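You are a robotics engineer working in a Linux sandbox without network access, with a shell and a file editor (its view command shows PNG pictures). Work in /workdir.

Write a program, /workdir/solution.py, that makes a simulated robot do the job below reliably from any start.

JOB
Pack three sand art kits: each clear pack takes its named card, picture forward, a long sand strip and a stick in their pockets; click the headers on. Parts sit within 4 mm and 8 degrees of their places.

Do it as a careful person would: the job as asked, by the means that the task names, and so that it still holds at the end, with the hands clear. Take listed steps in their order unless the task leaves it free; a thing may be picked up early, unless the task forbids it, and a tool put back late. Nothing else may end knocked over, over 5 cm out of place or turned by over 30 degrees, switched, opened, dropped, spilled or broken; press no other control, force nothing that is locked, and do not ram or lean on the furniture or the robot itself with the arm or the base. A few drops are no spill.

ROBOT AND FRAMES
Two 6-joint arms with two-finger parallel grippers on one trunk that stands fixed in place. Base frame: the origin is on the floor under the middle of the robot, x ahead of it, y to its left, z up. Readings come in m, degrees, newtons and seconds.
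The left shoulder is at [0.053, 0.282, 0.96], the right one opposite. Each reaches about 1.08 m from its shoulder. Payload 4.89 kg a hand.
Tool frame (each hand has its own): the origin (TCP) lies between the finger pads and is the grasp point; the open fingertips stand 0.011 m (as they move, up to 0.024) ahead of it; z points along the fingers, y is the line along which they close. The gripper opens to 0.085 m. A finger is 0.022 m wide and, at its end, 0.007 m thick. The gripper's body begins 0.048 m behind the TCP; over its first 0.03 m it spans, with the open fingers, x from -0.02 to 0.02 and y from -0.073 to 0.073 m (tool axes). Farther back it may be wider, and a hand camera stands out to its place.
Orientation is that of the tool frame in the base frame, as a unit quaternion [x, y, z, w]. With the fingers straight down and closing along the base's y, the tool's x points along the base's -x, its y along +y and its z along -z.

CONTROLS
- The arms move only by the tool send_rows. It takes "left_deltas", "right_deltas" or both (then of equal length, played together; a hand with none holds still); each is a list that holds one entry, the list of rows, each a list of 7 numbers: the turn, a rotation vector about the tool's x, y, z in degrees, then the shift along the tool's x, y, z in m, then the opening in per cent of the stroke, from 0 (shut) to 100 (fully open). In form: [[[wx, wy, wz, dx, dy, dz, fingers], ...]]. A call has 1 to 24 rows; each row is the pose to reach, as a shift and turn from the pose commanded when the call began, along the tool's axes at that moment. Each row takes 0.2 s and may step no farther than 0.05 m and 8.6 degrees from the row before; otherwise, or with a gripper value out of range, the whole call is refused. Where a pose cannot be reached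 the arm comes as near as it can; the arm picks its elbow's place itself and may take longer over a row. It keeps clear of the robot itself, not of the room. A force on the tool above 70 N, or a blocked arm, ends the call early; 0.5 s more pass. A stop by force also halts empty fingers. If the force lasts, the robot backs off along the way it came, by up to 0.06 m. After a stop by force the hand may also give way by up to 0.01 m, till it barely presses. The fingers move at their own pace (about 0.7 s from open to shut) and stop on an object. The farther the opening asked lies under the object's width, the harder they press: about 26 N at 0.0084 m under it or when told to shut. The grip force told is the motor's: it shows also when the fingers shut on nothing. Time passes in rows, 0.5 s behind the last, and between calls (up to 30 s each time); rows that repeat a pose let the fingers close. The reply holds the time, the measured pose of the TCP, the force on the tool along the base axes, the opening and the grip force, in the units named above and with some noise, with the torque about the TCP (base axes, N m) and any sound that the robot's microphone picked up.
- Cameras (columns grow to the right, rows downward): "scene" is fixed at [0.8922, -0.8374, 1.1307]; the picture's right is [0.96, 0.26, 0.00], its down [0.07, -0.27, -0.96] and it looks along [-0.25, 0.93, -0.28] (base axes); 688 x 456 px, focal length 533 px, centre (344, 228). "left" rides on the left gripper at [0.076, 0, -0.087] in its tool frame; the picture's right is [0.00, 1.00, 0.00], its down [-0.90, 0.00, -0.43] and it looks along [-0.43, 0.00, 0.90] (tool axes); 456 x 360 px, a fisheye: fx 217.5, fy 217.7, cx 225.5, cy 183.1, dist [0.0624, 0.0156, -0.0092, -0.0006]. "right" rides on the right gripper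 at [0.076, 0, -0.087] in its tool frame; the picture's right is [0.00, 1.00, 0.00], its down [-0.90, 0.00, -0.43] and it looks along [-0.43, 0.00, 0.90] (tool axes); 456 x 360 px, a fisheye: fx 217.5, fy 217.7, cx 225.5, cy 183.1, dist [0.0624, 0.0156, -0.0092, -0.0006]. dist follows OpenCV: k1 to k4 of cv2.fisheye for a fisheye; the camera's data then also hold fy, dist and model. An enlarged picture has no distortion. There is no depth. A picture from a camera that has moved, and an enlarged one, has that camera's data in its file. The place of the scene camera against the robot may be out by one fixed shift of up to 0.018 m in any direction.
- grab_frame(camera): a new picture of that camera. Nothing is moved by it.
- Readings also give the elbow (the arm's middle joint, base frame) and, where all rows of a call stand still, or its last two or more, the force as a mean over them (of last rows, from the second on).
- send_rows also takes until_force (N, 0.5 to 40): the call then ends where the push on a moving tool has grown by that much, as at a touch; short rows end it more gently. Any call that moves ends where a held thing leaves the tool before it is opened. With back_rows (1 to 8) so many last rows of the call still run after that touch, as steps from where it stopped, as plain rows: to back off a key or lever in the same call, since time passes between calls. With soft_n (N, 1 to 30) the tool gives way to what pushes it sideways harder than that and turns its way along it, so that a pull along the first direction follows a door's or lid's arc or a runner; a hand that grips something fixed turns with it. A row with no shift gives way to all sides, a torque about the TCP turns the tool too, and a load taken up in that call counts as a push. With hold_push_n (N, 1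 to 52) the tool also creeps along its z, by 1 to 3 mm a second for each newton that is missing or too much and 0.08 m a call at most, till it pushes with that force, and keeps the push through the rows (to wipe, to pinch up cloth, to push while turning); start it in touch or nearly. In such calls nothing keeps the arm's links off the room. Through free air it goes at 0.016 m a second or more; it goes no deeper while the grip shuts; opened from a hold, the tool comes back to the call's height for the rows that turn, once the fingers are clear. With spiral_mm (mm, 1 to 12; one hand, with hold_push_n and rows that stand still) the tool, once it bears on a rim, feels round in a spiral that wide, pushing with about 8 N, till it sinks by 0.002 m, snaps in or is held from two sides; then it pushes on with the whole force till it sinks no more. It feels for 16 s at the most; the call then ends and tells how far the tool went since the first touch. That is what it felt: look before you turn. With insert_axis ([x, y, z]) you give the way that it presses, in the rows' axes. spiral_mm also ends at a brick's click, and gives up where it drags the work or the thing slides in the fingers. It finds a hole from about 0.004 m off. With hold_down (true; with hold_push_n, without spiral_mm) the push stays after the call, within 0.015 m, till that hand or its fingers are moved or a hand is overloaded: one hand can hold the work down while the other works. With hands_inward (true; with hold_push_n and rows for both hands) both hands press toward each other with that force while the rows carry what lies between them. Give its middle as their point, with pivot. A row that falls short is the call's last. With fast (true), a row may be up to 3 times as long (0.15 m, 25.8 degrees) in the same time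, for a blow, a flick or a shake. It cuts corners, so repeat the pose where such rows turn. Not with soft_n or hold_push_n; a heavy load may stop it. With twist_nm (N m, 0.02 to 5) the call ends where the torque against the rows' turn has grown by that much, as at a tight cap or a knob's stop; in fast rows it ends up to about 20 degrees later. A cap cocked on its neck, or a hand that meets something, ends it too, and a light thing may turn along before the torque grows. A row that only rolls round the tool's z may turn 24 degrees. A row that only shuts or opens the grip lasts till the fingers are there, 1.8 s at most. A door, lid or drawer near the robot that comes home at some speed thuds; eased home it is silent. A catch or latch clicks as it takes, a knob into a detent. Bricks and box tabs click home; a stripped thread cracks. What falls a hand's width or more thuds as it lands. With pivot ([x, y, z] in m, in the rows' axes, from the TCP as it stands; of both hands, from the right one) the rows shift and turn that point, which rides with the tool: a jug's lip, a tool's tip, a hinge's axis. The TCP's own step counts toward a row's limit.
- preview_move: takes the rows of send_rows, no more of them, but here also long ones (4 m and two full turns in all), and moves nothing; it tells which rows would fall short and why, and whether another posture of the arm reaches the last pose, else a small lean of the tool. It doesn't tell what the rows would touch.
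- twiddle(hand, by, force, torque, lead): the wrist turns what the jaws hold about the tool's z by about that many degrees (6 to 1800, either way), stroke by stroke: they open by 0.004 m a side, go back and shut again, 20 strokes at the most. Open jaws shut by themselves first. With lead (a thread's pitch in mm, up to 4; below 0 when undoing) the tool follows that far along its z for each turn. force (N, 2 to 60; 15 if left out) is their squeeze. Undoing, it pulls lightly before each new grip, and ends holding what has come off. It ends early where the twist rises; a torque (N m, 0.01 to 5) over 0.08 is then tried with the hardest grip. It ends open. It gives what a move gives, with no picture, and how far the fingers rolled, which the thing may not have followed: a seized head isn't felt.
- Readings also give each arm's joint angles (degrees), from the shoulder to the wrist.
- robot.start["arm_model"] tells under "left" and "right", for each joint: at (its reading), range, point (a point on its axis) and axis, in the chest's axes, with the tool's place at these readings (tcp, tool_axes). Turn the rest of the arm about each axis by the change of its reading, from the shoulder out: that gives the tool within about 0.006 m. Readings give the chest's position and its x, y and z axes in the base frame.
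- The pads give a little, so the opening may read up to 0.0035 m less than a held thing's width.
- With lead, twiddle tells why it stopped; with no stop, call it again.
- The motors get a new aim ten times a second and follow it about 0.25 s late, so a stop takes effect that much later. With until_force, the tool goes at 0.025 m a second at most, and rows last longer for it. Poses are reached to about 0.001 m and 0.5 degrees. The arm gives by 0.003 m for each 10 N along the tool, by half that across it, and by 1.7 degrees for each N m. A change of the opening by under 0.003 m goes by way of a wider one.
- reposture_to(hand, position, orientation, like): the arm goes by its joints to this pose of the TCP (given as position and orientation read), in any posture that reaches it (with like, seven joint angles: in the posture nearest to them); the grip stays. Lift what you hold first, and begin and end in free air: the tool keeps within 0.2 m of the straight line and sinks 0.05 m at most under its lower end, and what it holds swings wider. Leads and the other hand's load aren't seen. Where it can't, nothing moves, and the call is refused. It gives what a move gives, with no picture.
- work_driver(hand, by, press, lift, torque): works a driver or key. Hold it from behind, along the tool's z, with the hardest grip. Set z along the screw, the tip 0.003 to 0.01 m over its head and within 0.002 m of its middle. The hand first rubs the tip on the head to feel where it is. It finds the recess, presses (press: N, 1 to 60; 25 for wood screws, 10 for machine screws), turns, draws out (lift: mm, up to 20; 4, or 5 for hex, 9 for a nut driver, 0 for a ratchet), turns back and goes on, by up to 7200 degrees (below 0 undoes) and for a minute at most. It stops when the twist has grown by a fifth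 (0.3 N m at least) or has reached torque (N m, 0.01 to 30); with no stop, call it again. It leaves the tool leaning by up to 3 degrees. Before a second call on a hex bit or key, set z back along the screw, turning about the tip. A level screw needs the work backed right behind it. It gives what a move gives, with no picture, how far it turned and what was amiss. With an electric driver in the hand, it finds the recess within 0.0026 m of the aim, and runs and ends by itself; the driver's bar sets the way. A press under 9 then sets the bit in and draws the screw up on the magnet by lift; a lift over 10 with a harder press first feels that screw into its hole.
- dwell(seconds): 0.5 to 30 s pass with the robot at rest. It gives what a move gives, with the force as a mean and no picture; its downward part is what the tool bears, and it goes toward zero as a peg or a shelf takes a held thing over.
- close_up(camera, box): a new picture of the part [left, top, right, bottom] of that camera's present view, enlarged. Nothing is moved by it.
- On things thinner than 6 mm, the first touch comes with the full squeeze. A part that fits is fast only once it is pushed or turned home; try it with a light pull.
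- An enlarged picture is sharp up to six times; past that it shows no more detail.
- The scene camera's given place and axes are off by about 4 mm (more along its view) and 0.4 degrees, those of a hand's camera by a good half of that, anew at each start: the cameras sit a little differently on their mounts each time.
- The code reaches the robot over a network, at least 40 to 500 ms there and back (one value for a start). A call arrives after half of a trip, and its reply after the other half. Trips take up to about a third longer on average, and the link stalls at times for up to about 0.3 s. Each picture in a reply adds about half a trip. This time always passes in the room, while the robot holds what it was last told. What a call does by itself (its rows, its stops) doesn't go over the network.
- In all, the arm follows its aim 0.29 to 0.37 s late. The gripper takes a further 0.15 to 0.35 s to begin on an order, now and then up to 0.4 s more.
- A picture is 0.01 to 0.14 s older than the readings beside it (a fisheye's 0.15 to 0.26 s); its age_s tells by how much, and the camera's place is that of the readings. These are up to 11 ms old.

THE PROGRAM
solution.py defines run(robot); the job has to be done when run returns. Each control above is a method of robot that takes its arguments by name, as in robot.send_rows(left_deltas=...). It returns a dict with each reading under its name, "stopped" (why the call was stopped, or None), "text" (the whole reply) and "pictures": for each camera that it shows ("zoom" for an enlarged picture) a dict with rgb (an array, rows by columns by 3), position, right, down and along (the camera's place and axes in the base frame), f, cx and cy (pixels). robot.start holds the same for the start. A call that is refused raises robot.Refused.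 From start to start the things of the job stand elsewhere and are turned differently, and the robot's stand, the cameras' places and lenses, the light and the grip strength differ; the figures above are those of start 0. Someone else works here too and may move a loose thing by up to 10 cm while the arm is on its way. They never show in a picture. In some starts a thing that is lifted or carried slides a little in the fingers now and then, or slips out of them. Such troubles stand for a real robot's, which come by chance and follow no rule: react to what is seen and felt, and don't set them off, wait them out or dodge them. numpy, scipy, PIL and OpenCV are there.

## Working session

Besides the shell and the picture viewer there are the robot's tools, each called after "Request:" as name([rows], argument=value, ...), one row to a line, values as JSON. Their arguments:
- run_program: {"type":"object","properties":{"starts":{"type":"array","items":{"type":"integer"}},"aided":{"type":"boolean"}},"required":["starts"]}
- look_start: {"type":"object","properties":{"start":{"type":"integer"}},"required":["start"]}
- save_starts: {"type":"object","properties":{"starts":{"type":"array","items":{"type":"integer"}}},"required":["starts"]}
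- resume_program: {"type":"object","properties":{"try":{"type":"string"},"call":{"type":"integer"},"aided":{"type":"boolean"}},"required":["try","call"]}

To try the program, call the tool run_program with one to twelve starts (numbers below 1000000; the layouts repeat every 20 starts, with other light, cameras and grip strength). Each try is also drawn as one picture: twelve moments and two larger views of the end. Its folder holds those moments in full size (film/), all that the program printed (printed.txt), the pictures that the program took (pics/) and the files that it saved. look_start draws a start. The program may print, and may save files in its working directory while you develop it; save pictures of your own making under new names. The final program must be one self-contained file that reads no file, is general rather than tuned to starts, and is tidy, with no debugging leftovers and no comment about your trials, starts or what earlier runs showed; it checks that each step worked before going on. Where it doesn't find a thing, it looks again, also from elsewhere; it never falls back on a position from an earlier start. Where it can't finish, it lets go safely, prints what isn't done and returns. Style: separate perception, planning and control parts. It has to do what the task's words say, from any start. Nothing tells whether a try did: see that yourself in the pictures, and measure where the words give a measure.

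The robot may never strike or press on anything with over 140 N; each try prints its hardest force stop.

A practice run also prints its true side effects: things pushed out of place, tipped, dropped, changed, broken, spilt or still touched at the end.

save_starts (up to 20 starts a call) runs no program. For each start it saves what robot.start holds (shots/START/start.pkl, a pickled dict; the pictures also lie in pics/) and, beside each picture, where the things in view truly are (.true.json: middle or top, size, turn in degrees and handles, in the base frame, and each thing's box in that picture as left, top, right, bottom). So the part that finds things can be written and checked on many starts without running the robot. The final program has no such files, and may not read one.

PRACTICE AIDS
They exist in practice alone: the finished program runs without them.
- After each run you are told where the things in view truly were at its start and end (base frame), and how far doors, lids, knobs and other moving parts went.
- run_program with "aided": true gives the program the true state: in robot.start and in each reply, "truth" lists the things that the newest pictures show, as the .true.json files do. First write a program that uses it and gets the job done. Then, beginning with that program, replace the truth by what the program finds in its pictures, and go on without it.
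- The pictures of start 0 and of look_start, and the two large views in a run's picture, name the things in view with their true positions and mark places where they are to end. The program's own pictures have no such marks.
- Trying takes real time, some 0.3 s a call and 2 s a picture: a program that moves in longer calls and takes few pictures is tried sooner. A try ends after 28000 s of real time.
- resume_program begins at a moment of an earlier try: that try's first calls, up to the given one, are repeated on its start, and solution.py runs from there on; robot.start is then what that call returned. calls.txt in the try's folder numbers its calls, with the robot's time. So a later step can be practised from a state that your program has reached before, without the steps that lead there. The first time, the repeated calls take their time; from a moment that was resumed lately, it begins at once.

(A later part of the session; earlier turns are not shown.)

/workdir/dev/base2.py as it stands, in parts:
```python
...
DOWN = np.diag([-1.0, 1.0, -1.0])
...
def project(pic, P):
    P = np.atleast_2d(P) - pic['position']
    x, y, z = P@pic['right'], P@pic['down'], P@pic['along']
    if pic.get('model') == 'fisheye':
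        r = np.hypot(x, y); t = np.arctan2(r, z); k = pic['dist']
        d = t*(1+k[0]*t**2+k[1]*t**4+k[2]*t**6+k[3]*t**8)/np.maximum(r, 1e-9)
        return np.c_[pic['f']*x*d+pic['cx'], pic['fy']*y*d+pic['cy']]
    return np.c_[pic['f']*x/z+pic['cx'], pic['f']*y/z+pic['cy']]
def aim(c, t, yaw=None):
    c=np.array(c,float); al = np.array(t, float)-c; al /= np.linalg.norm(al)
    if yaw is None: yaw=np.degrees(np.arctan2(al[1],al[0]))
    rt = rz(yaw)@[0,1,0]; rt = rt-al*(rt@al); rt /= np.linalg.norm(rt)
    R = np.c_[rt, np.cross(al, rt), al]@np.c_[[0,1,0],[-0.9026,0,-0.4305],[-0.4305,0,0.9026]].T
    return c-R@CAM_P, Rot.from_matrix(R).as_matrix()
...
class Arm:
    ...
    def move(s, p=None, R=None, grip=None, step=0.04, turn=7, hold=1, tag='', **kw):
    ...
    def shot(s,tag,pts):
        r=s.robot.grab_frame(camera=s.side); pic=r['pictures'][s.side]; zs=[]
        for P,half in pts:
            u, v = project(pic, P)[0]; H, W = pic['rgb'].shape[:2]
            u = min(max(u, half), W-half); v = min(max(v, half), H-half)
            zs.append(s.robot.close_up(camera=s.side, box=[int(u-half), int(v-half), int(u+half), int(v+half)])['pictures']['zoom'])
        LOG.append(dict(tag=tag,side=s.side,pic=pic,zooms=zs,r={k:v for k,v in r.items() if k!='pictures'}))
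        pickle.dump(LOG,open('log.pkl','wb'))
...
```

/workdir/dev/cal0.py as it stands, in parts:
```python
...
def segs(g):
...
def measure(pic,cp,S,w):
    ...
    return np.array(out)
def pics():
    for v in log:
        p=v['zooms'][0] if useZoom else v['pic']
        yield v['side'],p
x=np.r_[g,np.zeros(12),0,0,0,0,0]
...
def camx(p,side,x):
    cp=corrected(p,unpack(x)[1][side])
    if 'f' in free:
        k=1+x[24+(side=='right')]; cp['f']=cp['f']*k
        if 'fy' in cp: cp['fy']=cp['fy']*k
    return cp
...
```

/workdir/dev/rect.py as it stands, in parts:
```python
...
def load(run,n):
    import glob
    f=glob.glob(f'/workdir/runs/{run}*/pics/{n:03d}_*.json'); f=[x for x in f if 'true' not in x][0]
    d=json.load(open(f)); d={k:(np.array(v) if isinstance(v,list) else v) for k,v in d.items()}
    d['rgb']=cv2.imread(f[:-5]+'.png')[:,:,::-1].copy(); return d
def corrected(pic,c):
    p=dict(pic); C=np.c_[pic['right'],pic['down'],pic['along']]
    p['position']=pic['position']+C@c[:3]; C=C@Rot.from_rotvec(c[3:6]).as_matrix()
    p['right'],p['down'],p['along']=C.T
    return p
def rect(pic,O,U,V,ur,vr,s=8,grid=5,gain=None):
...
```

Request:
run_program(starts=[0,1,2,3], aided=true)

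```text
start 0: the program ran to its end; ended at 295 s after 189 calls; force stops 0; side effects: none; picture: runs/009_start0/film.png
truly, at the start (base frame, m): fish card middle [0.759, 0.42, 0.824], turned -90.0 degrees; car card middle [0.815, 0.342, 0.824], turned -90.0 degrees; deer card middle [0.703, 0.498, 0.824], turned -90.0 degrees; long sand strip middle [0.702, -0.095, 0.798], turned -90.0 degrees; long bamboo stick middle [0.704, -0.139, 0.809], turned -90.0 degrees; long sand strip middle [0.762, -0.095, 0.798], turned -90.0 degrees; long bamboo stick middle [0.764, -0.139, 0.809], turned -90.0 degrees; long sand strip middle [0.822, -0.095, 0.798], turned -90.0 degrees; long bamboo stick middle [0.824, -0.139, 0.809], turned -90.0 degrees; red header middle [0.881, -0.175, 0.781], turned -116.0 degrees; red header middle [0.893, -0.309, 0.781], turned 95.0 degrees; red header middle [0.756, -0.225, 0.781], turned 57.0 degrees; clear triple pack middle [0.756, 0.115, 0.829], turned -90.0 degrees
truly, at the end (base frame, m): car card middle [0.761, 0.116, 0.83], turned -89.0 degrees; deer card middle [0.761, 0.018, 0.83], turned -90.0 degrees; long sand strip middle [0.753, 0.133, 0.855], turned -90.0 degrees; long bamboo stick middle [0.762, -0.139, 0.809], turned -90.0 degrees; red header middle [0.755, 0.209, 0.909], turned -90.0 degrees; red header middle [0.899, -0.309, 0.781], turned 94.0 degrees; red header middle [0.755, 0.018, 0.905], turned 90.0 degrees; clear triple pack middle [0.756, 0.115, 0.829], turned -90.0 degrees; small usb plug middle [0.846, 0.077, 0.763], turned -30.0 degrees; usb lead middle [0.953, 0.133, 0.762]; green mat middle [0.998, -0.214, 0.761]; large usb plug middle [0.955, 0.305, 0.763], turned -90.0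 degrees
ed one']
stick dev 144.7
     shut t184.4 w3.2 f21.4 rel[ 2. -0. 50.] tilt2 yaw-90.0 c[0.762, -0.139, 0.809]
     lift t186.4 w0.0 f21.0 rel[ 4.  1. 79.] tilt3 yaw-90.0 c[0.762, -0.139, 0.809]
     up t187.9 w0.0 f20.7 rel[ 14.  -1. 191.] tilt3 yaw-90.0 c[0.762, -0.139, 0.809]
     over t190.0 w0.0 f20.4 rel[-86.   1. 165.] tilt4 yaw-96.0 c[0.751, 0.184, 0.844]
     aim t192.2 w0.0 f21.1 rel[-88.  -2. 153.] tilt4 yaw-96.0 c[0.751, 0.184, 0.844]
stick dev 1.4
header dev 0.9
 right t 238.6 err [-0.1  0.  11.3] [ 0.46 -0.39 -0.15] F [0.7 0.2 0.7] M [0.06, -0.01, 0.01] w 0.0036 22.0 stopped in row 6 (right hand): the force on the tool changed by as much as was asked; the commanded pose now lies on the row's line, as far along as the tool got ["stopped in row 6 (right hand): the force on the tool changed by as much as was asked; the commanded pose now lies on the row's line, as far along as the tool got"]
 right t 253.9 err [  -0.5   -1.  -118.4] [-0.04 -0.31  0.18] F [-0.1  0.2  0.2] M [0.0, 0.04, 0.03] w 0.0001 20.3 stopped in row 1 (right hand): the held thing left the tool; the commanded pose is now the measured one ['stopped in row 1 (right hand): the held thing left the tool; the commanded pose is now the measured one']
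header dev 95.4
     shut t251.6 w3.3 f21.4 rel[ 0. -0. 23.] tilt0 yaw95.0 c[0.893, -0.309, 0.781]
     lift t253.1 w0.1 f21.0 rel[ 2. -7. 52.] tilt0 yaw94.0 c[0.899, -0.309, 0.781]
     up t253.9 w0.1 f20.3 rel[ 2. -6. 51.] tilt0 yaw94.0 c[0.899, -0.309, 0.781]
     over t257.2 w0.1 f20.7 rel[-90.   1.  51.] tilt6 yaw-90.0 c[0.751, 0.209, 0.909]
     aim t260.5 w0.1 f20.8 rel[-94.   2.  39.] tilt6 yaw-90.0 c[0.751, 0.209, 0.909]
MOVED header [ 0.756 -0.225  0.802] {'name': 'red header', 'centre': [0.793, -0.291, 0.781], 'size': [0.091, 0.024, 0.042], 'yaw': 64.0, 'tilt': 0, 'foot_top_z': [0.76, 0.802]}
MOVED header [ 0.793 -0.291  0.802] {'name': 'red header', 'centre': [0.796, -0.296, 0.781], 'size': [0.091, 0.024, 0.042], 'yaw': 64.0, 'tilt': 0, 'foot_top_z': [0.76, 0.802]}
header dev 1.3
 right t 291.8 err [ 1.1 -0.6  5. ] [-0.3  -0.5   0.22] F [ 0.9  0.3 -0.1] M [-0.04, -0.11, -0.03] w 0.0036 21.6 stopped in row 7 (right hand): the force on the tool changed by as much as was asked; the commanded pose now lies on the row's line, as far along as the tool got ['heard: snap', "stopped in row 7 (right hand): the force on the tool changed by as much as was asked; the commanded pose now lies on the row's line, as far along as the tool got"]

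start 1: the program ran to its end; ended at 352 s after 188 calls; force stops 0; side effects: none; picture: runs/009_start1/film.png
truly, at the start (base frame, m): fish card middle [0.709, 0.42, 0.824], turned -90.0 degrees; car card middle [0.765, 0.342, 0.824], turned -90.0 degrees; deer card middle [0.653, 0.498, 0.824], turned -90.0 degrees; long sand strip middle [0.652, -0.095, 0.798], turned -90.0 degrees; long bamboo stick middle [0.654, -0.139, 0.809], turned -90.0 degrees; long sand strip middle [0.712, -0.095, 0.798], turned -90.0 degrees; long bamboo stick middle [0.714, -0.139, 0.809], turned -90.0 degrees; long sand strip middle [0.772, -0.095, 0.798], turned -90.0 degrees; long bamboo stick middle [0.774, -0.139, 0.809], turned -90.0 degrees; red header middle [0.709, -0.244, 0.781], turned -24.0 degrees; red header middle [0.803, -0.346, 0.781], turned -48.0 degrees; red header middle [0.833, -0.208, 0.781], turned 83.0 degrees; clear triple pack middle [0.706, 0.115, 0.829], turned -90.0 degrees
truly, at the end (base frame, m): deer card middle [0.71, 0.02, 0.83], turned -90.0 degrees; red header middle [0.703, 0.212, 0.905], turned -90.0 degrees; red header middle [0.703, 0.115, 0.905], turned -90.0 degrees; red header middle [0.703, 0.018, 0.906], turned 90.0 degrees; clear triple pack middle [0.706, 0.115, 0.829], turned -90.0 degrees; small usb plug middle [0.796, 0.077, 0.763], turned -30.0 degrees; usb lead middle [0.903, 0.133, 0.762]; green mat middle [0.948, -0.214, 0.761]; large usb plug middle [0.905, 0.304, 0.763], turned -90.0 degrees
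fish dev 0.7
 left t 23.4 err [-0.3 -0.4 12.3] [0.06 0.08 0.08] F [0.3 0.2 1. ] M [0.0, 0.01, -0.04] w 0.0012 32.6 stopped in row 3 (left hand): the force on the tool changed by as much as was asked; the commanded pose now lies on the row's line, as far along as the tool got ["stopped in row 3 (left hand): the force on the tool changed by as much as was asked; the commanded pose now lies on the row's line, as far along as the tool got"]
 left t 27.1 err [0.7 0.8 0.8] [0. 0. 0.] F [-0.3  0.2 -0.2] M [-0.03, -0.01, 0.01] w 0.0187 0.0  ['heard: thud']
car card dev 0.8
 left t 50.1 err [ 0.2  1.1 13. ] [0.06 0.08 0.08] F [0.2 0.2 0.8] M [-0.01, 0.0, 0.0] w 0.0012 33.2 stopped in row 3 (left hand): the force on the tool changed by as much as was asked; the commanded pose now lies on the row's line, as far along as the tool got ["stopped in row 3 (left hand): the force on the tool changed by as much as was asked; the commanded pose now lies on the row's line, as far along as the tool got"]
 left t 53.6 err [-0.1  0.  -0.2] [0. 0. 0.] F [-0.4  0.1 -0.6] M [0.02, 0.01, 0.03] w 0.0188 0.1  ['heard: thud']
deer dev 1.0
strip dev 0.9
strip dev 1.0
strip dev 0.9
stick dev 0.9
stick dev 1.1
stick dev 0.7
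header dev 0.8
 right t 290.0 err [1.3 0.6 6. ] [ 0.22 -0.96 -0.17] F [ 1.1 -0.3  1.3] M [-0.03, -0.21, -0.01] w 0.0037 36.1 stopped in row 7 (right hand): the force on the tool changed by as much as was asked; the commanded pose now lies on the row's line, as far along as the tool got ['heard: snap', "stopped in row 7 (right hand): the force on the tool changed by as much as was asked; the commanded pose now lies on the row's line, as far along as the tool got"]
header dev 0.6
 right t 319.4 err [ 1.3 -1.2  2.5] [ 0.19 -0.33  0.23] F [ 1.8 -0.9  3.4] M [0.1, -0.28, -0.01] w 0.0038 36.7  ['heard: snap']
header dev 0.7
 right t 348.2 err [-1.1  0.7  9.7] [-0.22  1.06 -0.04] F [0.3 0.7 0.6] M [-0.02, 0.01, 0.0] w 0.0035 36.0 stopped in row 5 (right hand): the force on the tool changed by as much as was asked; the commanded pose now lies on the row's line, as far along as the tool got ["stopped in row 5 (right hand): the force on the tool changed by as much as was asked; the commanded pose now lies on the row's line, as far along as the tool got"]

start 2: the program ran to its end; ended at 372 s after 190 calls; force stops 0; side effects: none; picture: runs/009_start2/film.png
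truly, at the start (base frame, m): fish card middle [0.709, 0.32, 0.824], turned -90.0 degrees; car card middle [0.765, 0.242, 0.824], turned -90.0 degrees; deer card middle [0.653, 0.398, 0.824], turned -90.0 degrees; long sand strip middle [0.652, -0.195, 0.798], turned -90.0 degrees; long bamboo stick middle [0.654, -0.239, 0.809], turned -90.0 degrees; long sand strip middle [0.712, -0.195, 0.798], turned -90.0 degrees; long bamboo stick middle [0.714, -0.239, 0.809], turned -90.0 degrees; long sand strip middle [0.772, -0.195, 0.798], turned -90.0 degrees; long bamboo stick middle [0.774, -0.239, 0.809], turned -90.0 degrees; red header middle [0.617, -0.085, 0.781], turned -85.0 degrees; red header middle [0.73, -0.403, 0.781], turned -127.0 degrees; red header middle [0.831, -0.314, 0.781], turned -94.0 degrees; clear triple pack middle [0.706, 0.015, 0.829], turned -90.0 degrees
truly, at the end (base frame, m): fish card middle [0.711, 0.11, 0.83], turned -89.0 degrees; car card middle [0.711, 0.016, 0.83], turned -90.0 degrees; deer card middle [0.71, -0.083, 0.83], turned -90.0 degrees; long sand strip middle [0.702, 0.129, 0.855], turned -90.0 degrees; long sand strip middle [0.701, 0.034, 0.855], turned -91.0 degrees; long sand strip middle [0.701, -0.063, 0.855], turned -90.0 degrees; red header middle [0.704, 0.106, 0.909], turned -90.0 degrees; red header middle [0.704, 0.014, 0.905], turned -90.0 degrees; red header middle [0.704, -0.083, 0.906], turned -90.0 degrees; clear triple pack middle [0.706, 0.014, 0.829], turned -90.0 degrees; small usb plug middle [0.796, -0.023, 0.763], turned -30.0 degrees; usb lead middle [0.903, 0.033, 0.762]; green mat middle [0.948, -0.314, 0.761]; large usb plug middle [0.905, 0.204, 0.763], turned -90.0 degrees; bottle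 middle [0.72, 0.611, 0.778], turned 180.0 degrees
fish dev 0.7
 left t 25.7 err [-0.8  0.5 12.7] [-0.03 -0.   -0.  ] F [-0.8 -0.4  2. ] M [0.05, 0.01, 0.01] w 0.0013 33.4 stopped in row 3 (left hand): the force on the tool changed by as much as was asked; the commanded pose now lies on the row's line, as far along as the tool got ["stopped in row 3 (left hand): the force on the tool changed by as much as was asked; the commanded pose now lies on the row's line, as far along as the tool got"]
 left t 29.3 err [ 0.6 -0.1  2.1] [0. 0. 0.] F [-0.2  0.8 -0.3] M [0.01, 0.0, 0.01] w 0.0187 0.1  ['heard: thud']
car card dev 0.5
deer dev 1.0
strip dev 0.7
strip dev 1.0
strip dev 1.0
stick dev 1.0
stick dev 1.2
stick dev 1.2
header dev 1.0
 right t 311.6 err [-0.3 -0.3 12.7] [0.11 0.07 0.25] F [-0.3 -0.9  2.7] M [0.06, 0.01, -0.01] w 0.0034 36.5 stopped in row 5 (right hand): the force on the tool changed by as much as was asked; the commanded pose now lies on the row's line, as far along as the tool got ["stopped in row 5 (right hand): the force on the tool changed by as much as was asked; the commanded pose now lies on the row's line, as far along as the tool got"]
header dev 0.8
 right t 340.6 err [0.1 0.8 4.8] [-0.22 -0.56 -0.27] F [0.9 0.8 1.1] M [0.03, -0.21, 0.01] w 0.0037 36.0 stopped in row 7 (right hand): the force on the tool changed by as much as was asked; the commanded pose now lies on the row's line, as far along as the tool got ['heard: snap', "stopped in row 7 (right hand): the force on the tool changed by as much as was asked; the commanded pose now lies on the row's line, as far along as the tool got"]
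header dev 1.0
 right t 367.7 err [ 0.6 -0.8 12.4] [-0.06 -0.09  0.24] F [-0.1  0.1 -0.1] M [0.01, -0.02, 0.02] w 0.0036 36.2 stopped in row 5 (right hand): the force on the tool changed by as much as was asked; the commanded pose now lies on the row's line, as far along as the tool got ["stopped in row 5 (right hand): the force on the tool changed by as much as was asked; the commanded pose now lies on the row's line, as far along as the tool got"]

start 3: the program ran to its end; ended at 320 s after 198 calls; force stops 0; side effects: none; picture: runs/009_start3/film.png
truly, at the start (base frame, m): fish card middle [0.659, 0.27, 0.824], turned -90.0 degrees; car card middle [0.715, 0.192, 0.824], turned -90.0 degrees; deer card middle [0.603, 0.348, 0.824], turned -90.0 degrees; long sand strip middle [0.602, -0.245, 0.798], turned -90.0 degrees; long bamboo stick middle [0.604, -0.289, 0.809], turned -90.0 degrees; long sand strip middle [0.662, -0.245, 0.798], turned -90.0 degrees; long bamboo stick middle [0.664, -0.289, 0.809], turned -90.0 degrees; long sand strip middle [0.722, -0.245, 0.798], turned -90.0 degrees; long bamboo stick middle [0.724, -0.289, 0.809], turned -90.0 degrees; red header middle [0.796, -0.26, 0.781], turned 87.0 degrees; red header middle [0.653, -0.442, 0.781], turned 102.0 degrees; red header middle [0.781, -0.374, 0.781], turned 91.0 degrees; clear triple pack middle [0.656, -0.035, 0.829], turned -90.0 degrees; green mat middle [0.898, -0.364, 0.761]; small usb plug middle [0.746, -0.073, 0.763], turned -30.0 degrees
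truly, at the end (base frame, m): deer card middle [0.66, -0.134, 0.83], turned -90.0 degrees; red header middle [0.654, 0.061, 0.905], turned 90.0 degrees; red header middle [0.653, -0.032, 0.909], turned 89.0 degrees; red header middle [0.653, -0.133, 0.905], turned 90.0 degrees; clear triple pack middle [0.656, -0.036, 0.829], turned -90.0 degrees; small usb plug middle [0.746, -0.073, 0.763], turned -30.0 degrees; usb lead middle [0.853, -0.017, 0.762]; bottle middle [0.67, 0.561, 0.778], turned 180.0 degrees; green mat middle [0.898, -0.364, 0.761]; large usb plug middle [0.855, 0.154, 0.763], turned -90.0 degrees; bottle middle [0.76, 0.551, 0.778], turned -90.0 degrees
fish dev 0.9
 left t 24.0 err [-0.3  0.5 12. ] [-0.11  0.25  0.07] F [-0.7  0.6  0.9] M [0.0, 0.02, -0.02] w 0.0011 18.3 stopped in row 4 (left hand): the force on the tool changed by as much as was asked; the commanded pose now lies on the row's line, as far along as the tool got ["stopped in row 4 (left hand): the force on the tool changed by as much as was asked; the commanded pose now lies on the row's line, as far along as the tool got"]
 left t 27.1 err [-0.8  2.2 -1.2] [-0.08 -0.08  0.  ] F [-1.   0.5 -0.2] M [0.04, 0.0, 0.0] w 0.0188 0.1  ['heard: thud']
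car card dev 0.9
deer dev 0.7
strip dev 0.8
 right t 109.0 err [-2.8  0.6  8.9] [-0.06  0.08  0.08] F [0.1 1.1 1.1] M [0.04, 0.02, -0.03] w 0.0059 24.3 stopped in row 5 (right hand): the force on the tool changed by as much as was asked; the commanded pose now lies on the row's line, as far along as the tool got ["stopped in row 5 (right hand): the force on the tool changed by as much as was asked; the commanded pose now lies on the row's line, as far along as the tool got"]
strip dev 1.0
strip dev 0.8
stick dev 0.5
stick dev 0.9
stick dev 1.2
header dev 0.8
 right t 266.0 err [0.1 0.3 3.1] [ 0.27 -0.74  0.13] F [ 1.3 -0.5  4.8] M [-0.08, -0.21, -0.03] w 0.0038 21.8  ['heard: snap']
header dev 1.0
 right t 291.1 err [-0.4  0.  11.5] [0.02 0.64 0.11] F [-0.5  0.8  0.9] M [-0.04, 0.01, 0.01] w 0.0036 21.9 stopped in row 4 (right hand): the force on the tool changed by as much as was asked; the commanded pose now lies on the row's line, as far along as the tool got ["stopped in row 4 (right hand): the force on the tool changed by as much as was asked; the commanded pose now lies on the row's line, as far along as the tool got"]
header dev 1.0
 right t 316.6 err [-0.  -0.2  3.5] [-0.22 -0.73 -0.11] F [1.5 0.3 0.2] M [0.0, -0.2, 0.0] w 0.0036 21.4 stopped in row 7 (right hand): the force on the tool changed by as much as was asked; the commanded pose now lies on the row's line, as far along as the tool got ['heard: snap', "stopped in row 7 (right hand): the force on the tool changed by as much as was asked; the commanded pose now lies on the row's line, as far along as the tool got"]
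```

```bash
cd /workdir; cut -c1-210 runs/009_start0/printed.txt | head -40; grep -n "" runs/009_start0/calls.txt | sed -n '108,116p'
```

```text
fish dev 6.6
     shut t11.7 w1.3 f18.7 rel[ 4.  0. 63.] tilt0 yaw-90.0 c[0.762, 0.42, 0.824]
     lift t13.2 w1.3 f18.8 rel[ 4. -0. 63.] tilt0 yaw-90.0 c[0.762, 0.419, 0.853]
     up t14.7 w1.3 f19.2 rel[ 4.  0. 63.] tilt0 yaw-90.0 c[0.761, 0.421, 0.966]
     over t16.9 w1.3 f19.2 rel[ 4.  0. 69.] tilt0 yaw-90.0 c[0.758, 0.211, 0.961]
     aim t18.1 w1.3 f19.4 rel[ 4. -0. 69.] tilt0 yaw-90.0 c[0.757, 0.211, 0.951]
 left t 19.1 err [-0.2  0.3 18.6] [-0.11  0.08 -0.  ] F [-0.1 -0.1  0.1] M [0.03, 0.02, 0.0] w 0.0013 18.3 stopped in row 2 (left hand): the force on the tool changed by as much as was asked; the commanded pose
 left t 22.1 err [0.5 1.  0.4] [0. 0. 0.] F [-0.2  0.1  0.1] M [0.0, 0.02, -0.02] w 0.0187 0.0  ['heard: thud']
car card dev 1.3
deer dev 0.8
strip dev 0.6
strip dev 0.9
strip dev 0.8
stick dev 0.8
 right t 186.4 err [ 1.5 -0.4  0.8] [-0.06 -0.25  0.07] F [-0.3  0.5  0.4] M [0.01, -0.01, 0.0] w 0.0 21.0 stopped in row 4 (right hand): the held thing left the tool; the commanded pose is now the measured one
stick dev 144.7
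     shut t184.4 w3.2 f21.4 rel[ 2. -0. 50.] tilt2 yaw-90.0 c[0.762, -0.139, 0.809]
     lift t186.4 w0.0 f21.0 rel[ 4.  1. 79.] tilt3 yaw-90.0 c[0.762, -0.139, 0.809]
     up t187.9 w0.0 f20.7 rel[ 14.  -1. 191.] tilt3 yaw-90.0 c[0.762, -0.139, 0.809]
     over t190.0 w0.0 f20.4 rel[-86.   1. 165.] tilt4 yaw-96.0 c[0.751, 0.184, 0.844]
     aim t192.2 w0.0 f21.1 rel[-88.  -2. 153.] tilt4 yaw-96.0 c[0.751, 0.184, 0.844]
stick dev 1.4
header dev 0.9
 right t 238.6 err [-0.1  0.  11.3] [ 0.46 -0.39 -0.15] F [0.7 0.2 0.7] M [0.06, -0.01, 0.01] w 0.0036 22.0 stopped in row 6 (right hand): the force on the tool changed by as much as was asked; the commanded po
 right t 253.9 err [  -0.5   -1.  -118.4] [-0.04 -0.31  0.18] F [-0.1  0.2  0.2] M [0.0, 0.04, 0.03] w 0.0001 20.3 stopped in row 1 (right hand): the held thing left the tool; the commanded pose is now the meas
header dev 95.4
     shut t251.6 w3.3 f21.4 rel[ 0. -0. 23.] tilt0 yaw95.0 c[0.893, -0.309, 0.781]
     lift t253.1 w0.1 f21.0 rel[ 2. -7. 52.] tilt0 yaw94.0 c[0.899, -0.309, 0.781]
     up t253.9 w0.1 f20.3 rel[ 2. -6. 51.] tilt0 yaw94.0 c[0.899, -0.309, 0.781]
     over t257.2 w0.1 f20.7 rel[-90.   1.  51.] tilt6 yaw-90.0 c[0.751, 0.209, 0.909]
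     aim t260.5 w0.1 f20.8 rel[-94.   2.  39.] tilt6 yaw-90.0 c[0.751, 0.209, 0.909]
MOVED header [ 0.756 -0.225  0.802] {'name': 'red header', 'centre': [0.793, -0.291, 0.781], 'size': [0.091, 0.024, 0.042], 'yaw': 64.0, 'tilt': 0, 'foot_top_z': [0.76, 0.802]}
MOVED header [ 0.793 -0.291  0.802] {'name': 'red header', 'centre': [0.796, -0.296, 0.781], 'size': [0.091, 0.024, 0.042], 'yaw': 64.0, 'tilt': 0, 'foot_top_z': [0.76, 0.802]}
header dev 1.3
 right t 291.8 err [ 1.1 -0.6  5. ] [-0.3  -0.5   0.22] F [ 0.9  0.3 -0.1] M [-0.04, -0.11, -0.03] w 0.0036 21.6 stopped in row 7 (right hand): the force on the tool changed by as much as was asked; the command
108:108 173.0 s send_rows
109:109 174.7 s send_rows
110:110 176.0 s send_rows
111:111 178.5 s send_rows
112:112 179.8 s send_rows
113:113 179.9 s grab_frame
114:114 181.0 s send_rows
115:115 182.5 s send_rows
116:116 184.4 s send_rows
```

```bash
cd /workdir; python3 -c "
exec(open('dev/rect.py').read())
cal=pickle.load(open('dev/cal_start0.pkl','rb'))
log=pickle.load(open('runs/005_start0/cal.pkl','rb'))
O=[0.756,0.115,0.8918]
ims=[rect(corrected(log[i]['pic'],cal[log[i]['side']]),O,[0,-1,0],[1,0,0],(-150,150),(-20,14),4.5,5,(60,240)) for i in (1,8)]
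ims+=[rect(corrected(log[i]['zooms'][0],cal[log[i]['side']]),O,[0,-1,0],[1,0,0],(-150,150),(-20,14),4.5,5,(60,240)) for i in (1,3,8,10)]
ims+=[rect(corrected(load('004',12),cal['left']),O,[0,-1,0],[1,0,0],(-150,150),(-20,14),4.5,5,(60,240))]
cv2.imwrite('dev/m.png',np.vstack(ims))
"
```

```text
(no output)
```

View /workdir/dev/m.png

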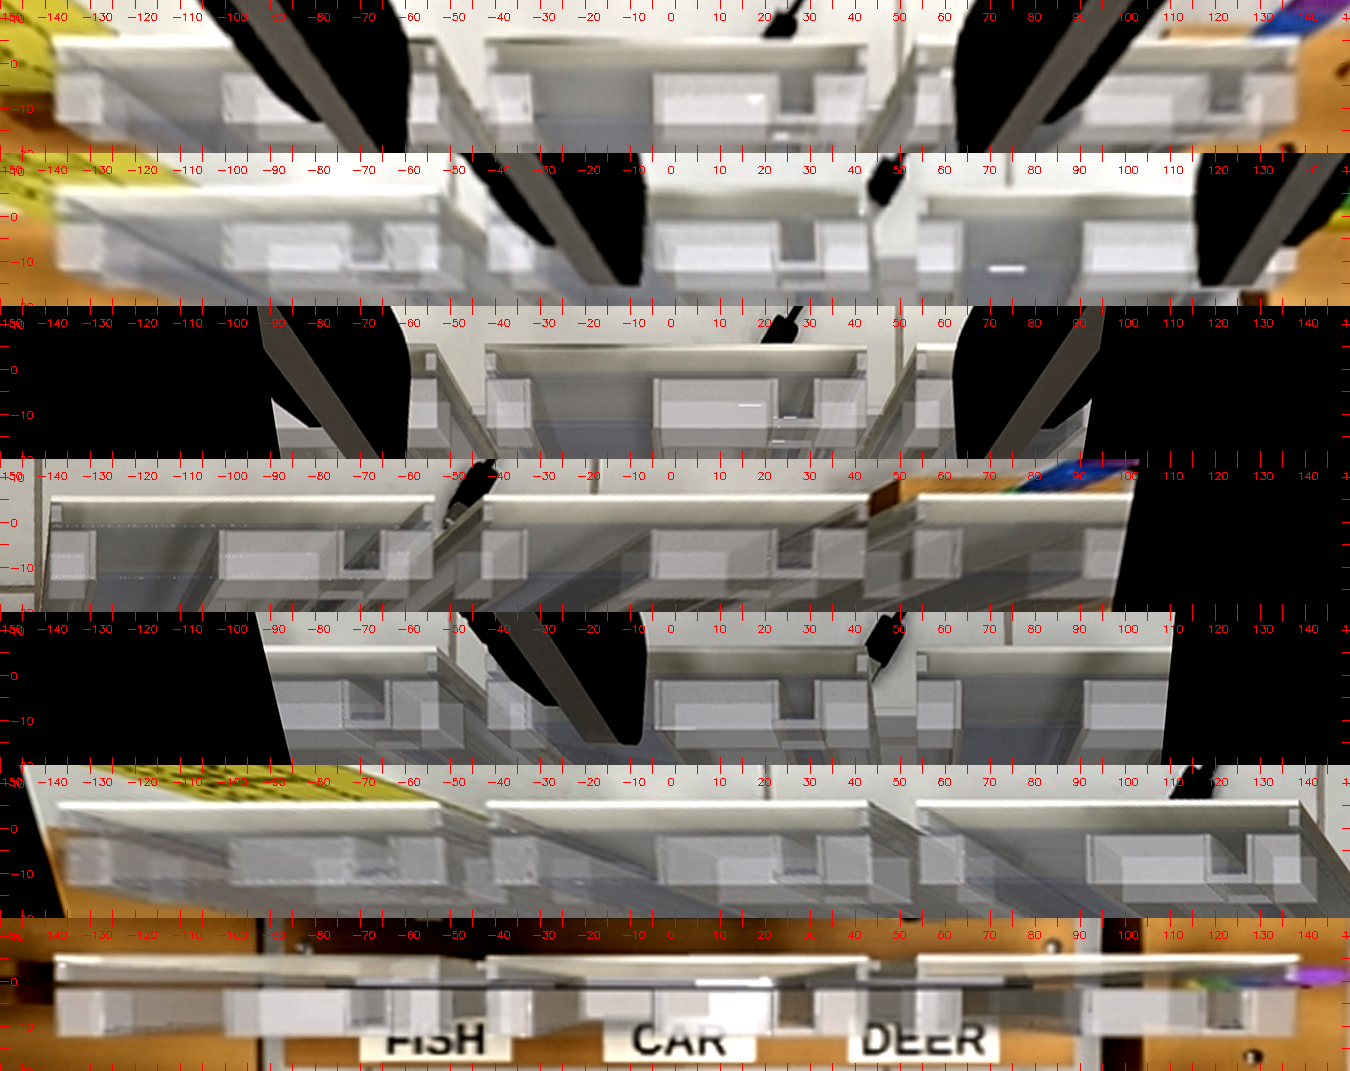

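```bash
cd /workdir; python3 -c "
exec(open('dev/rect.py').read())
np.set_printoptions(precision=2,suppress=True,linewidth=160)
def rel(r,pic,s):
    R=Rot.from_quat(r[s+'_orientation']).as_matrix()
    return R.T@(pic['position']-r[s+'_position'])*1000, np.degrees(np.arctan2(-(R.T@pic['along'])[0],(R.T@pic['along'])[2]))
for i in range(6):
    s=pickle.load(open(f'shots/{i}/start.pkl','rb'))
    print(i,[rel(s,s['pictures'][k],k) for k in ('left','right')])
log=pickle.load(open('runs/005_start0/cal.pkl','rb'))
for v in log: print(v['side'],*rel(v['r'],v['pic'],v['side']),rel(v['r'],v['zooms'][0],v['side'])[0])
"
cat dev/base2.py > solution.py; cat >> solution.py <<'EOF'

def run(robot):
    L, R = Arm(robot,'left'), Arm(robot,'right')
    lab = np.array([0.735,0.115,0.783])
    for A,sg in ((L,1),(R,-1)):
        p,Q=aim(lab+[-0.15,0,0.15],lab+[0.02,0,0.0],0)
        for d in ([0,0,0],[0,0.09,0],[0,-0.09,0],[-0.11,0,0.11],[0.03,0,-0.03],[-0.06,0,-0.06],[0.0,0,0.09]):
            A.move(p+d,Q,hold=2); A.shot('t',[(lab,110)])
        for roll in (70,-70):
            p,Q=aim(lab+[-0.13,0,0.20],lab+[0.0,0,0.0],roll); A.move(p,Q,hold=2); A.shot('r',[(lab,110)])
        A.move([0.5,0.35*sg,1.1],DOWN)
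EOF
```

```text
0 [(array([ 76.6,  -0.2, -87.8]), np.float64(25.506701491862998)), (array([ 75.8,   0.7, -87.2]), np.float64(25.47344457663832))]
1 [(array([ 75. ,   0.2, -87.6]), np.float64(25.529852316779362)), (array([ 75.23,  -0.53, -87.55]), np.float64(25.466572108380568))]
2 [(array([ 76. ,  -0.8, -87.8]), np.float64(25.524682171378686)), (array([ 76.6 ,   0.07, -87.1 ]), np.float64(25.56319068390568))]
3 [(array([ 75.1,  -0.8, -87.8]), np.float64(25.481081633533698)), (array([ 76.4 ,  -0.57, -87.4 ]), np.float64(25.47349892726524))]
4 [(array([ 75.5,   0.7, -87.7]), np.float64(25.535022016571375)), (array([ 74.9,  -0.6, -87.2]), np.float64(25.517043289668905))]
5 [(array([ 76.4,   0.1, -87.3]), np.float64(25.447826428935002)), (array([ 75.6,   0.7, -87.3]), np.float64(25.429843227640113))]Traceback (most recent call last):
  File "<string>", line 11, in <module>
    for v in log: print(v['side'],*rel(v['r'],v['pic'],v['side']),rel(v['r'],v['zooms'][0],v['side'])[0])
                                   ~~~^^^^^^^^^^^^^^^^^^^^^^^^^^^
  File "<string>", line 5, in rel
    R=Rot.from_quat(r[s+'_orientation']).as_matrix()
                    ~^^^^^^^^^^^^^^^^^^
KeyError: 'left_orientation'
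```

Request:
run_program(starts=[0])

```text
start 0: the program ran to its end; ended at 57 s after 56 calls; force stops 0; side effects: none; picture: runs/010_start0/film.png
truly, at the start (base frame, m): fish card middle [0.759, 0.42, 0.824], turned -90.0 degrees; car card middle [0.815, 0.342, 0.824], turned -90.0 degrees; deer card middle [0.703, 0.498, 0.824], turned -90.0 degrees; long sand strip middle [0.702, -0.095, 0.798], turned -90.0 degrees; long bamboo stick middle [0.704, -0.139, 0.809], turned -90.0 degrees; long sand strip middle [0.762, -0.095, 0.798], turned -90.0 degrees; long bamboo stick middle [0.764, -0.139, 0.809], turned -90.0 degrees; long sand strip middle [0.822, -0.095, 0.798], turned -90.0 degrees; long bamboo stick middle [0.824, -0.139, 0.809], turned -90.0 degrees; red header middle [0.881, -0.175, 0.781], turned -116.0 degrees; red header middle [0.893, -0.309, 0.781], turned 95.0 degrees; red header middle [0.756, -0.225, 0.781], turned 57.0 degrees; clear triple pack middle [0.756, 0.115, 0.829], turned -90.0 degrees
truly, at the end (base frame, m): fish card middle [0.759, 0.42, 0.824], turned -90.0 degrees; car card middle [0.815, 0.342, 0.824], turned -90.0 degrees; deer card middle [0.703, 0.498, 0.824], turned -90.0 degrees; long sand strip middle [0.702, -0.095, 0.798], turned -90.0 degrees; long bamboo stick middle [0.704, -0.139, 0.809], turned -90.0 degrees; long sand strip middle [0.762, -0.095, 0.798], turned -90.0 degrees; long bamboo stick middle [0.764, -0.139, 0.809], turned -90.0 degrees; long sand strip middle [0.822, -0.095, 0.798], turned -90.0 degrees; long bamboo stick middle [0.824, -0.139, 0.809], turned -90.0 degrees; red header middle [0.881, -0.175, 0.781], turned -116.0 degrees; red header middle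 [0.893, -0.309, 0.781], turned 95.0 degrees; red header middle [0.756, -0.225, 0.781], turned 57.0 degrees; clear triple pack middle [0.756, 0.115, 0.829], turned -90.0 degrees
```

```bash
cd /workdir; python3 -c "
exec(open('dev/rect.py').read())
np.set_printoptions(precision=2,suppress=True,linewidth=160)
log=pickle.load(open('runs/005_start0/cal.pkl','rb'))
print(log[0]['r'])
for v in log:
    R=v['R']; pic=v['pic']; C=np.c_[pic['right'],pic['down'],pic['along']]
    a=np.radians(25.5); Ct=np.c_[[0,1,0],[-np.cos(a),0,-np.sin(a)],[-np.sin(a),0,np.cos(a)]]
    Rc=C@Ct.T
    print(v['side'],Rc.T@(pic['position']-v['p'])*1000,'base diff',(pic['position']-Rc@[0.0757,0,-0.0875]-v['p'])*1000,Rot.from_matrix(R.T@Rc).as_rotvec(degrees=True),(v['zooms'][0]['position']-pic['position'])*1000)
" | cut -c1-200
```

```text
{'stopped': None, 'text': 'taken', 'taken': ''}
left [ 76.49   0.07 -87.5 ] base diff [-0.74  0.08 -0.28] [ 0.13 -0.16 -0.05] [0. 0. 0.]
left [ 76.2   -0.15 -86.82] base diff [-0.59 -0.15 -0.6 ] [-0.05  0.02  0.01] [0. 0. 0.]
left [ 75.45  -0.94 -87.74] base diff [-0.52 -0.83  0.26] [ 0.    0.12 -0.07] [0. 0. 0.]
left [ 75.55  -0.88 -87.82] base diff [-0.89 -0.23  0.13] [-0.05  0.05 -0.1 ] [0. 0. 0.]
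left [ 76.82   0.24 -87.16] base diff [-0.79 -0.85 -0.2 ] [-0.1  -0.12  0.23] [0. 0. 0.]
left [ 75.72  -0.22 -87.56] base diff [-0.08 -0.21  0.05] [ 0.01 -0.   -0.11] [0. 0. 0.]
left [ 76.24  -0.55 -87.77] base diff [-0.73 -0.31  0.24] [-0.04 -0.12  0.09] [0. 0. 0.]
right [ 75.81   0.49 -87.3 ] base diff [-0.02  0.49 -0.23] [-0.11 -0.08  0.03] [0.  0.1 0. ]
right [ 75.79   0.32 -86.56] base diff [-0.22  0.33 -0.93] [0.02 0.08 0.02] [ 0.  -0.1  0. ]
right [ 75.15   0.44 -86.96] base diff [ 0.24  0.78 -0.33] [-0.01  0.13  0.1 ] [0. 0. 0.]
right [ 75.35   0.61 -87.18] base diff [-0.48  0.46 -0.4 ] [ 0.09 -0.03  0.16] [0. 0. 0.]
right [ 76.52   0.29 -87.15] base diff [-0.22  0.9  -0.13] [ 0.03  0.01 -0.04] [0. 0. 0.]
right [ 75.69   0.87 -86.95] base diff [ 0.29  0.93 -0.34] [0.09 0.12 0.12] [0. 0. 0.]
right [ 74.67   0.78 -86.85] base diff [ 0.73  1.12 -0.54] [-0.03 -0.02  0.02] [0. 0. 0.]
```

```bash
cd /workdir; sed -i "s|^log=pickle.load.*|log=pickle.load(open('/workdir/runs/010_start0/log.pkl','rb'))+(pickle.load(open('/workdir/runs/005_start0/cal.pkl','rb')) if len(sys.argv)>3 else [])|" dev/cal0.py; cat >> dev/cal0.py <<'EOF'
S=segs(x[:11]); A=np.array([s[0] for s in S]); B=np.array([s[1] for s in S])
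for (s,p),m in zip(pics(),M):
    j=m[:,0].astype(int); P=A[j]+(B[j]-A[j])*m[:,1:2]; cp=camx(p,s,x)
    def f(d): return ((project(corrected(cp,np.r_[d[:3]/1000,0,0,np.radians(d[3])]),P)-m[:,2:4])*m[:,4:6]).sum(1)-x[23]
    r=least_squares(f,np.zeros(4),loss='cauchy',f_scale=0.3); print(s,r.x.round(2),np.median(abs(r.fun)).round(2),end=' | ')
EOF
python3 dev/cal0.py 1 - | tail -n +4; echo; python3 dev/cal0.py 1 f a | tail -n +4;  echo; python3 dev/cal0.py 0 f a | tail -n +4 | head -5
```

```text
3 2124 0.1265347533996518
geom [756.    115.272 785.764  97.086  30.003 -25.471  -7.545 -28.249 764.042 781.917] 0.014118094846622438
left [-0.963 -0.083  0.352] [0.06  0.1   0.066]
right [-0.244 -2.575 -2.663] [ 0.143 -0.048  0.015]
bias 0.11351162275046527 f [0. 0.]
[(124, 0.07), (118, 0.18), (122, 0.07), (132, 0.09), (93, 0.22), (72, 0.34), (132, 0.17), (132, 0.15), (132, 0.13), (124, 0.28), (118, 0.06), (122, 0.11), (132, 0.07), (95, 0.13), (75, 0.13), (132, 0.05), (132, 0.13), (132, 0.15)]
left [ 0.64  0.01 -0.01  0.01] 0.05 | left [ 1.05  0.15 -0.65 -0.01] 0.06 | left [ 0.6  -0.04  0.82 -0.01] 0.05 | left [ 0.02 -0.06 -0.12 -0.01] 0.05 | left [ 0.75 -0.08 -0.01  0.01] 0.06 | left [ 0.45  0.08 -0.22 -0.03] 0.08 | left [ 0.18  0.13 -0.38  0.08] 0.06 | left [ 0.26  0.8   0.1  -0.02] 0.03 | left [-0.02 -0.13  0.09  0.01] 0.05 | right [-0.37 -0.14 -0.08 -0.02] 0.03 | right [-0.31 -0.03  0.19 -0.01] 0.06 | right [-0.53  0.08 -0.58  0.  ] 0.05 | right [-0.15  0.01 -0.31 -0.01] 0.05 | right [-0.26  0.05 -0.08  0.01] 0.04 | right [-0.14 -0.1  -0.2   0.04] 0.07 | right [ 0.03  0.    0.11 -0.03] 0.05 | right [ 0.08 -0.04 -0.04 -0.03] 0.02 | right [-0.32  0.94 -0.26  0.01] 0.03 | 
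3 3658 0.15185510683347875
geom [756.    114.882 787.117  96.818  29.927 -26.148  -8.272 -28.901 765.395 783.243] 0.01743827658102142
left [-0.218  0.574 -1.446] [ 0.101 -0.071  0.059]
right [ 0.187 -1.941 -3.678] [ 0.168 -0.149  0.01 ]
bias 0.1221089809994483 f [ 0.004 -0.   ]
[(124, 0.1), (118, 0.23), (122, 0.08), (132, 0.05), (93, 0.19), (72, 0.44), (132, 0.08), (132, 0.11), (132, 0.2), (125, 0.29), (118, 0.06), (122, 0.11), (132, 0.11), (96, 0.09), (76, 0.27), (132, 0.12), (132, 0.27), (132, 0.08), (132, 0.04), (84, 0.18), (132, 0.09), (84, 0.18), (84, 0.25), (124, 0.19), (132, 0.07), (132, 0.23), (84, 0.28), (128, 0.23), (84, 0.14), (84, 0.13), (123, 0.45), (124, 0.16)]
left [ 0.2   0.02  0.3  -0.  ] 0.04 | left [ 0.24  0.1   0.15 -0.02] 0.05 | left [ 0.26  0.04  0.38 -0.02] 0.04 | left [ 0.05  0.04 -0.09 -0.02] 0.04 | left [ 0.22 -0.09  0.22 -0.  ] 0.03 | left [ 0.07  0.33 -0.08 -0.  ] 0.04 | left [ 0.02  0.01 -0.19  0.03] 0.05 | left [-0.03  0.09  0.16 -0.02] 0.02 | left [-0.04 -0.21  0.16  0.01] 0.03 | right [-0.77 -0.16  0.15 -0.02] 0.04 | right [-1.04 -0.08  0.76 -0.02] 0.09 | right [-0.79  0.1  -0.76  0.  ] 0.06 | right [-0.27  0.04  0.33 -0.01] 0.05 | right [-0.72  0.02  0.01  0.01] 0.05 | right [-0.49  0.09 -0.04  0.07] 0.09 | right [-0.21 -0.17  0.5  -0.05] 0.07 | right [-0.21 -0.83  0.13 -0.03] 0.04 | right [-0.33  0.85 -0.1   0.02] 0.03 | left [-0.01  0.01  0.08  0.01] 0.04 | left [-0.01  0.14  0.04 -0.02] 0.04 | left [ 0.18 -0.19 -0.    0.02] 0.03 | left [ 0.12 -0.2   0.14  0.03] 0.03 | left [-0.13  0.14  0.18 -0.  ] 0.03 | left [ 0.11 -0.13  0.13  0.01] 0.04 | left [-0.04 -0.05  0.1  -0.01] 0.04 | right [-0.74  0.13 -0.04  0.01] 0.05 | right [-0.38 -0.16 -0.25 -0.01] 0.05 | right [ 0.05 -0.11 -0.74 -0.  ] 0.03 | right [ 0.06  0.05 -0.61 -0.06] 0.04 | right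 [-0.29  0.57  0.5  -0.02] 0.02 | right [-0.53  0.29 -0.39  0.02] 0.08 | right [-0.23 -0.17 -0.29  0.01] 0.05 | 
3 3417 0.16743593753519392
geom [756.    115.169 786.9    96.937  29.827 -26.217  -7.983 -28.818 765.325 783.048] 0.02430954805642197
left [ 0.161  0.679 -1.538] [ 0.092 -0.054  0.039]
right [-0.457 -2.121 -3.669] [0.091 0.002 0.024]
bias 0.23269307986301227 f [ 0.003 -0.   ]
```

```bash
cd /workdir; cat dev/base2.py > solution.py; cat >> solution.py <<'EOF'

def run(robot):
    L, R = Arm(robot,'left'), Arm(robot,'right')
    lab = np.array([0.735,0.115,0.783]); rng=np.random.default_rng(1); out=[]
    p,Q=aim(lab+[-0.12,0,0.12],lab,0)
    A=R
    A.move(p,Q,hold=2)
    for k in range(24):
        d=rng.normal(0,0.0008,3) if k<12 else rng.normal(0,0.008,3)
        A.move(p+d,Q,hold=2)
        z=robot.close_up(camera='right',box=[228-115,183-115,228+115,183+115])['pictures']['zoom']
        out.append(dict(cp=A.cp,p=A.p,R=A.R,z=z,q=A.r['right_joint angles']))
    pickle.dump(out,open('steps.pkl','wb'))
EOF
cat > dev/steps.py <<'EOF'
import sys; sys.argv=['',1]
src=open('/workdir/dev/cal0.py').read()
exec(src[:src.index('def pics()')])
import glob
D=pickle.load(open(sorted(glob.glob('/workdir/runs/*/steps.pkl'))[-1],'rb'))
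g=np.array([0.756,0.115,0.787,0.097,0.030,-0.0262,-0.0082,-0.0289,0.7652,0.7832,0]); S=segs(g)
A=np.array([s[0] for s in S]); B=np.array([s[1] for s in S]); rows=[]
for d in D:
    c=np.array([0,-2,-3.5,2,0,0])/1000
    for w in (10,4,2.5):
        m=measure(d['z'],corrected(d['z'],c),S,w); j=m[:,0].astype(int); P=A[j]+(B[j]-A[j])*m[:,1:2]
        f=lambda t:((project(corrected(d['z'],np.r_[t,c[3:]]),P)-m[:,2:4])*m[:,4:6]).sum(1)-0.12
        c[:3]=least_squares(f,c[:3],x_scale=1e-3,loss='cauchy',f_scale=0.3).x
    true=corrected(d['z'],c)['position']
    rows.append(np.r_[d['p']-d['cp'],d['z']['position']-d['cp'],true-d['cp']]*1000)
rows=np.array(rows); rows-=rows.mean(0); np.set_printoptions(precision=2,suppress=True,linewidth=160)
print('tcp-cmd | cam-cmd | true-cmd'); print(rows)
print('std true-cmd',rows[:,6:].std(0),'true-tcp',(rows[:,6:]-rows[:,:3]).std(0),'true-cam',(rows[:,6:]-rows[:,3:6]).std(0))
EOF
```

```text
(no output)
```

Request:
run_program(starts=[0])

```text
start 0: the program ran to its end; ended at 38 s after 49 calls; force stops 0; side effects: none; picture: runs/011_start0/film.png
truly, at the start (base frame, m): fish card middle [0.759, 0.42, 0.824], turned -90.0 degrees; car card middle [0.815, 0.342, 0.824], turned -90.0 degrees; deer card middle [0.703, 0.498, 0.824], turned -90.0 degrees; long sand strip middle [0.702, -0.095, 0.798], turned -90.0 degrees; long bamboo stick middle [0.704, -0.139, 0.809], turned -90.0 degrees; long sand strip middle [0.762, -0.095, 0.798], turned -90.0 degrees; long bamboo stick middle [0.764, -0.139, 0.809], turned -90.0 degrees; long sand strip middle [0.822, -0.095, 0.798], turned -90.0 degrees; long bamboo stick middle [0.824, -0.139, 0.809], turned -90.0 degrees; red header middle [0.881, -0.175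, 0.781], turned -116.0 degrees; red header middle [0.893, -0.309, 0.781], turned 95.0 degrees; red header middle [0.756, -0.225, 0.781], turned 57.0 degrees; clear triple pack middle [0.756, 0.115, 0.829], turned -90.0 degrees
truly, at the end (base frame, m): fish card middle [0.759, 0.42, 0.824], turned -90.0 degrees; car card middle [0.815, 0.342, 0.824], turned -90.0 degrees; deer card middle [0.703, 0.498, 0.824], turned -90.0 degrees; long sand strip middle [0.702, -0.095, 0.798], turned -90.0 degrees; long bamboo stick middle [0.704, -0.139, 0.809], turned -90.0 degrees; long sand strip middle [0.762, -0.095, 0.798], turned -90.0 degrees; long bamboo stick middle [0.764, -0.139, 0.809], turned -90.0 degrees; long sand strip middle [0.822, -0.095, 0.798], turned -90.0 degrees; long bamboo stick middle [0.824, -0.139, 0.809], turned -90.0 degrees; red header middle [0.881, -0.175, 0.781], turned -116.0 degrees; red header middle [0.893, -0.309, 0.781], turned 95.0 degrees; red header middle [0.756, -0.225, 0.781], turned 57.0 degrees; clear triple pack middle [0.756, 0.115, 0.829], turned -90.0 degrees; small usb plug middle [0.846, 0.077, 0.763], turned -30.0 degrees; usb lead middle [0.953, 0.133, 0.762]; large usb plug middle [0.955, 0.305, 0.763], turned -90.0 degrees
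```

```bash
cd /workdir; python3 dev/steps.py
```

```text
tcp-cmd | cam-cmd | true-cmd
[[ 0.52 -1.41 -0.17  0.45 -1.36 -0.09  0.49 -1.33 -0.23]
 [-0.06 -1.18 -0.36 -0.23 -1.13 -0.28 -0.21 -1.01 -0.31]
 [ 0.13 -0.62 -0.19  0.16 -0.57 -0.02  0.12 -0.56 -0.28]
 [ 0.56  0.02 -0.54  0.39  0.18 -0.46  0.46  0.16 -0.45]
 [ 0.19  0.28 -0.52  0.22  0.03 -0.54  0.28  0.06 -0.59]
 [ 0.02  0.11 -0.67  0.25  0.27 -0.89  0.17  0.16 -0.73]
 [ 0.32  0.15 -0.91  0.35  0.2  -1.03  0.28  0.15 -0.92]
 [ 0.52  0.21 -0.61  0.75  0.36 -0.63  0.64  0.21 -0.58]
 [-0.03  0.06  0.34 -0.01  0.01  0.31  0.04 -0.04  0.31]
 [-0.27 -0.13 -0.08 -0.14 -0.17 -0.   -0.17 -0.23  0.01]
 [ 0.1   0.53  0.4  -0.07  0.49  0.47  0.03  0.44  0.51]
 [-0.34  0.13 -0.43 -0.31 -0.02 -0.46 -0.23  0.01 -0.36]
 [-0.09 -0.67  0.36  0.04 -0.62  0.23 -0.08 -0.5   0.24]
 [ 0.42 -0.14 -0.04  0.25 -0.28  0.14  0.29 -0.24  0.1 ]
 [ 0.67  0.3  -0.52  0.7   0.26 -0.24  0.86  0.42 -0.43]
 [ 0.13  0.26  0.15  0.16  0.21  0.22 -0.05  0.17  0.19]
 [-0.05 -0.08 -0.07 -0.12 -0.33  0.11 -0.09 -0.13  0.19]
 [ 0.44  0.09  0.41  0.37  0.35  0.38  0.51  0.1   0.55]
 [-0.34 -0.78  0.28 -0.21 -0.83  0.26 -0.09 -0.83  0.36]
 [-0.74 -0.36  0.71 -0.71 -0.21  0.58 -0.74 -0.25  0.67]
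 [-0.24  0.06  0.76 -0.21 -0.08  0.63 -0.19 -0.1   0.64]
 [-1.04  0.85  0.73 -0.82  0.8   0.91 -0.88  0.83  0.99]
 [-0.29  1.37  0.19 -0.56  1.52  0.16 -0.58  1.54 -0.12]
 [-0.54  0.95  0.78 -0.71  0.9   0.25 -0.87  0.95  0.23]]
std true-cmd [0.45 0.6  0.48] true-tcp [0.14 0.11 0.17] true-cam [0.09 0.09 0.11]
```

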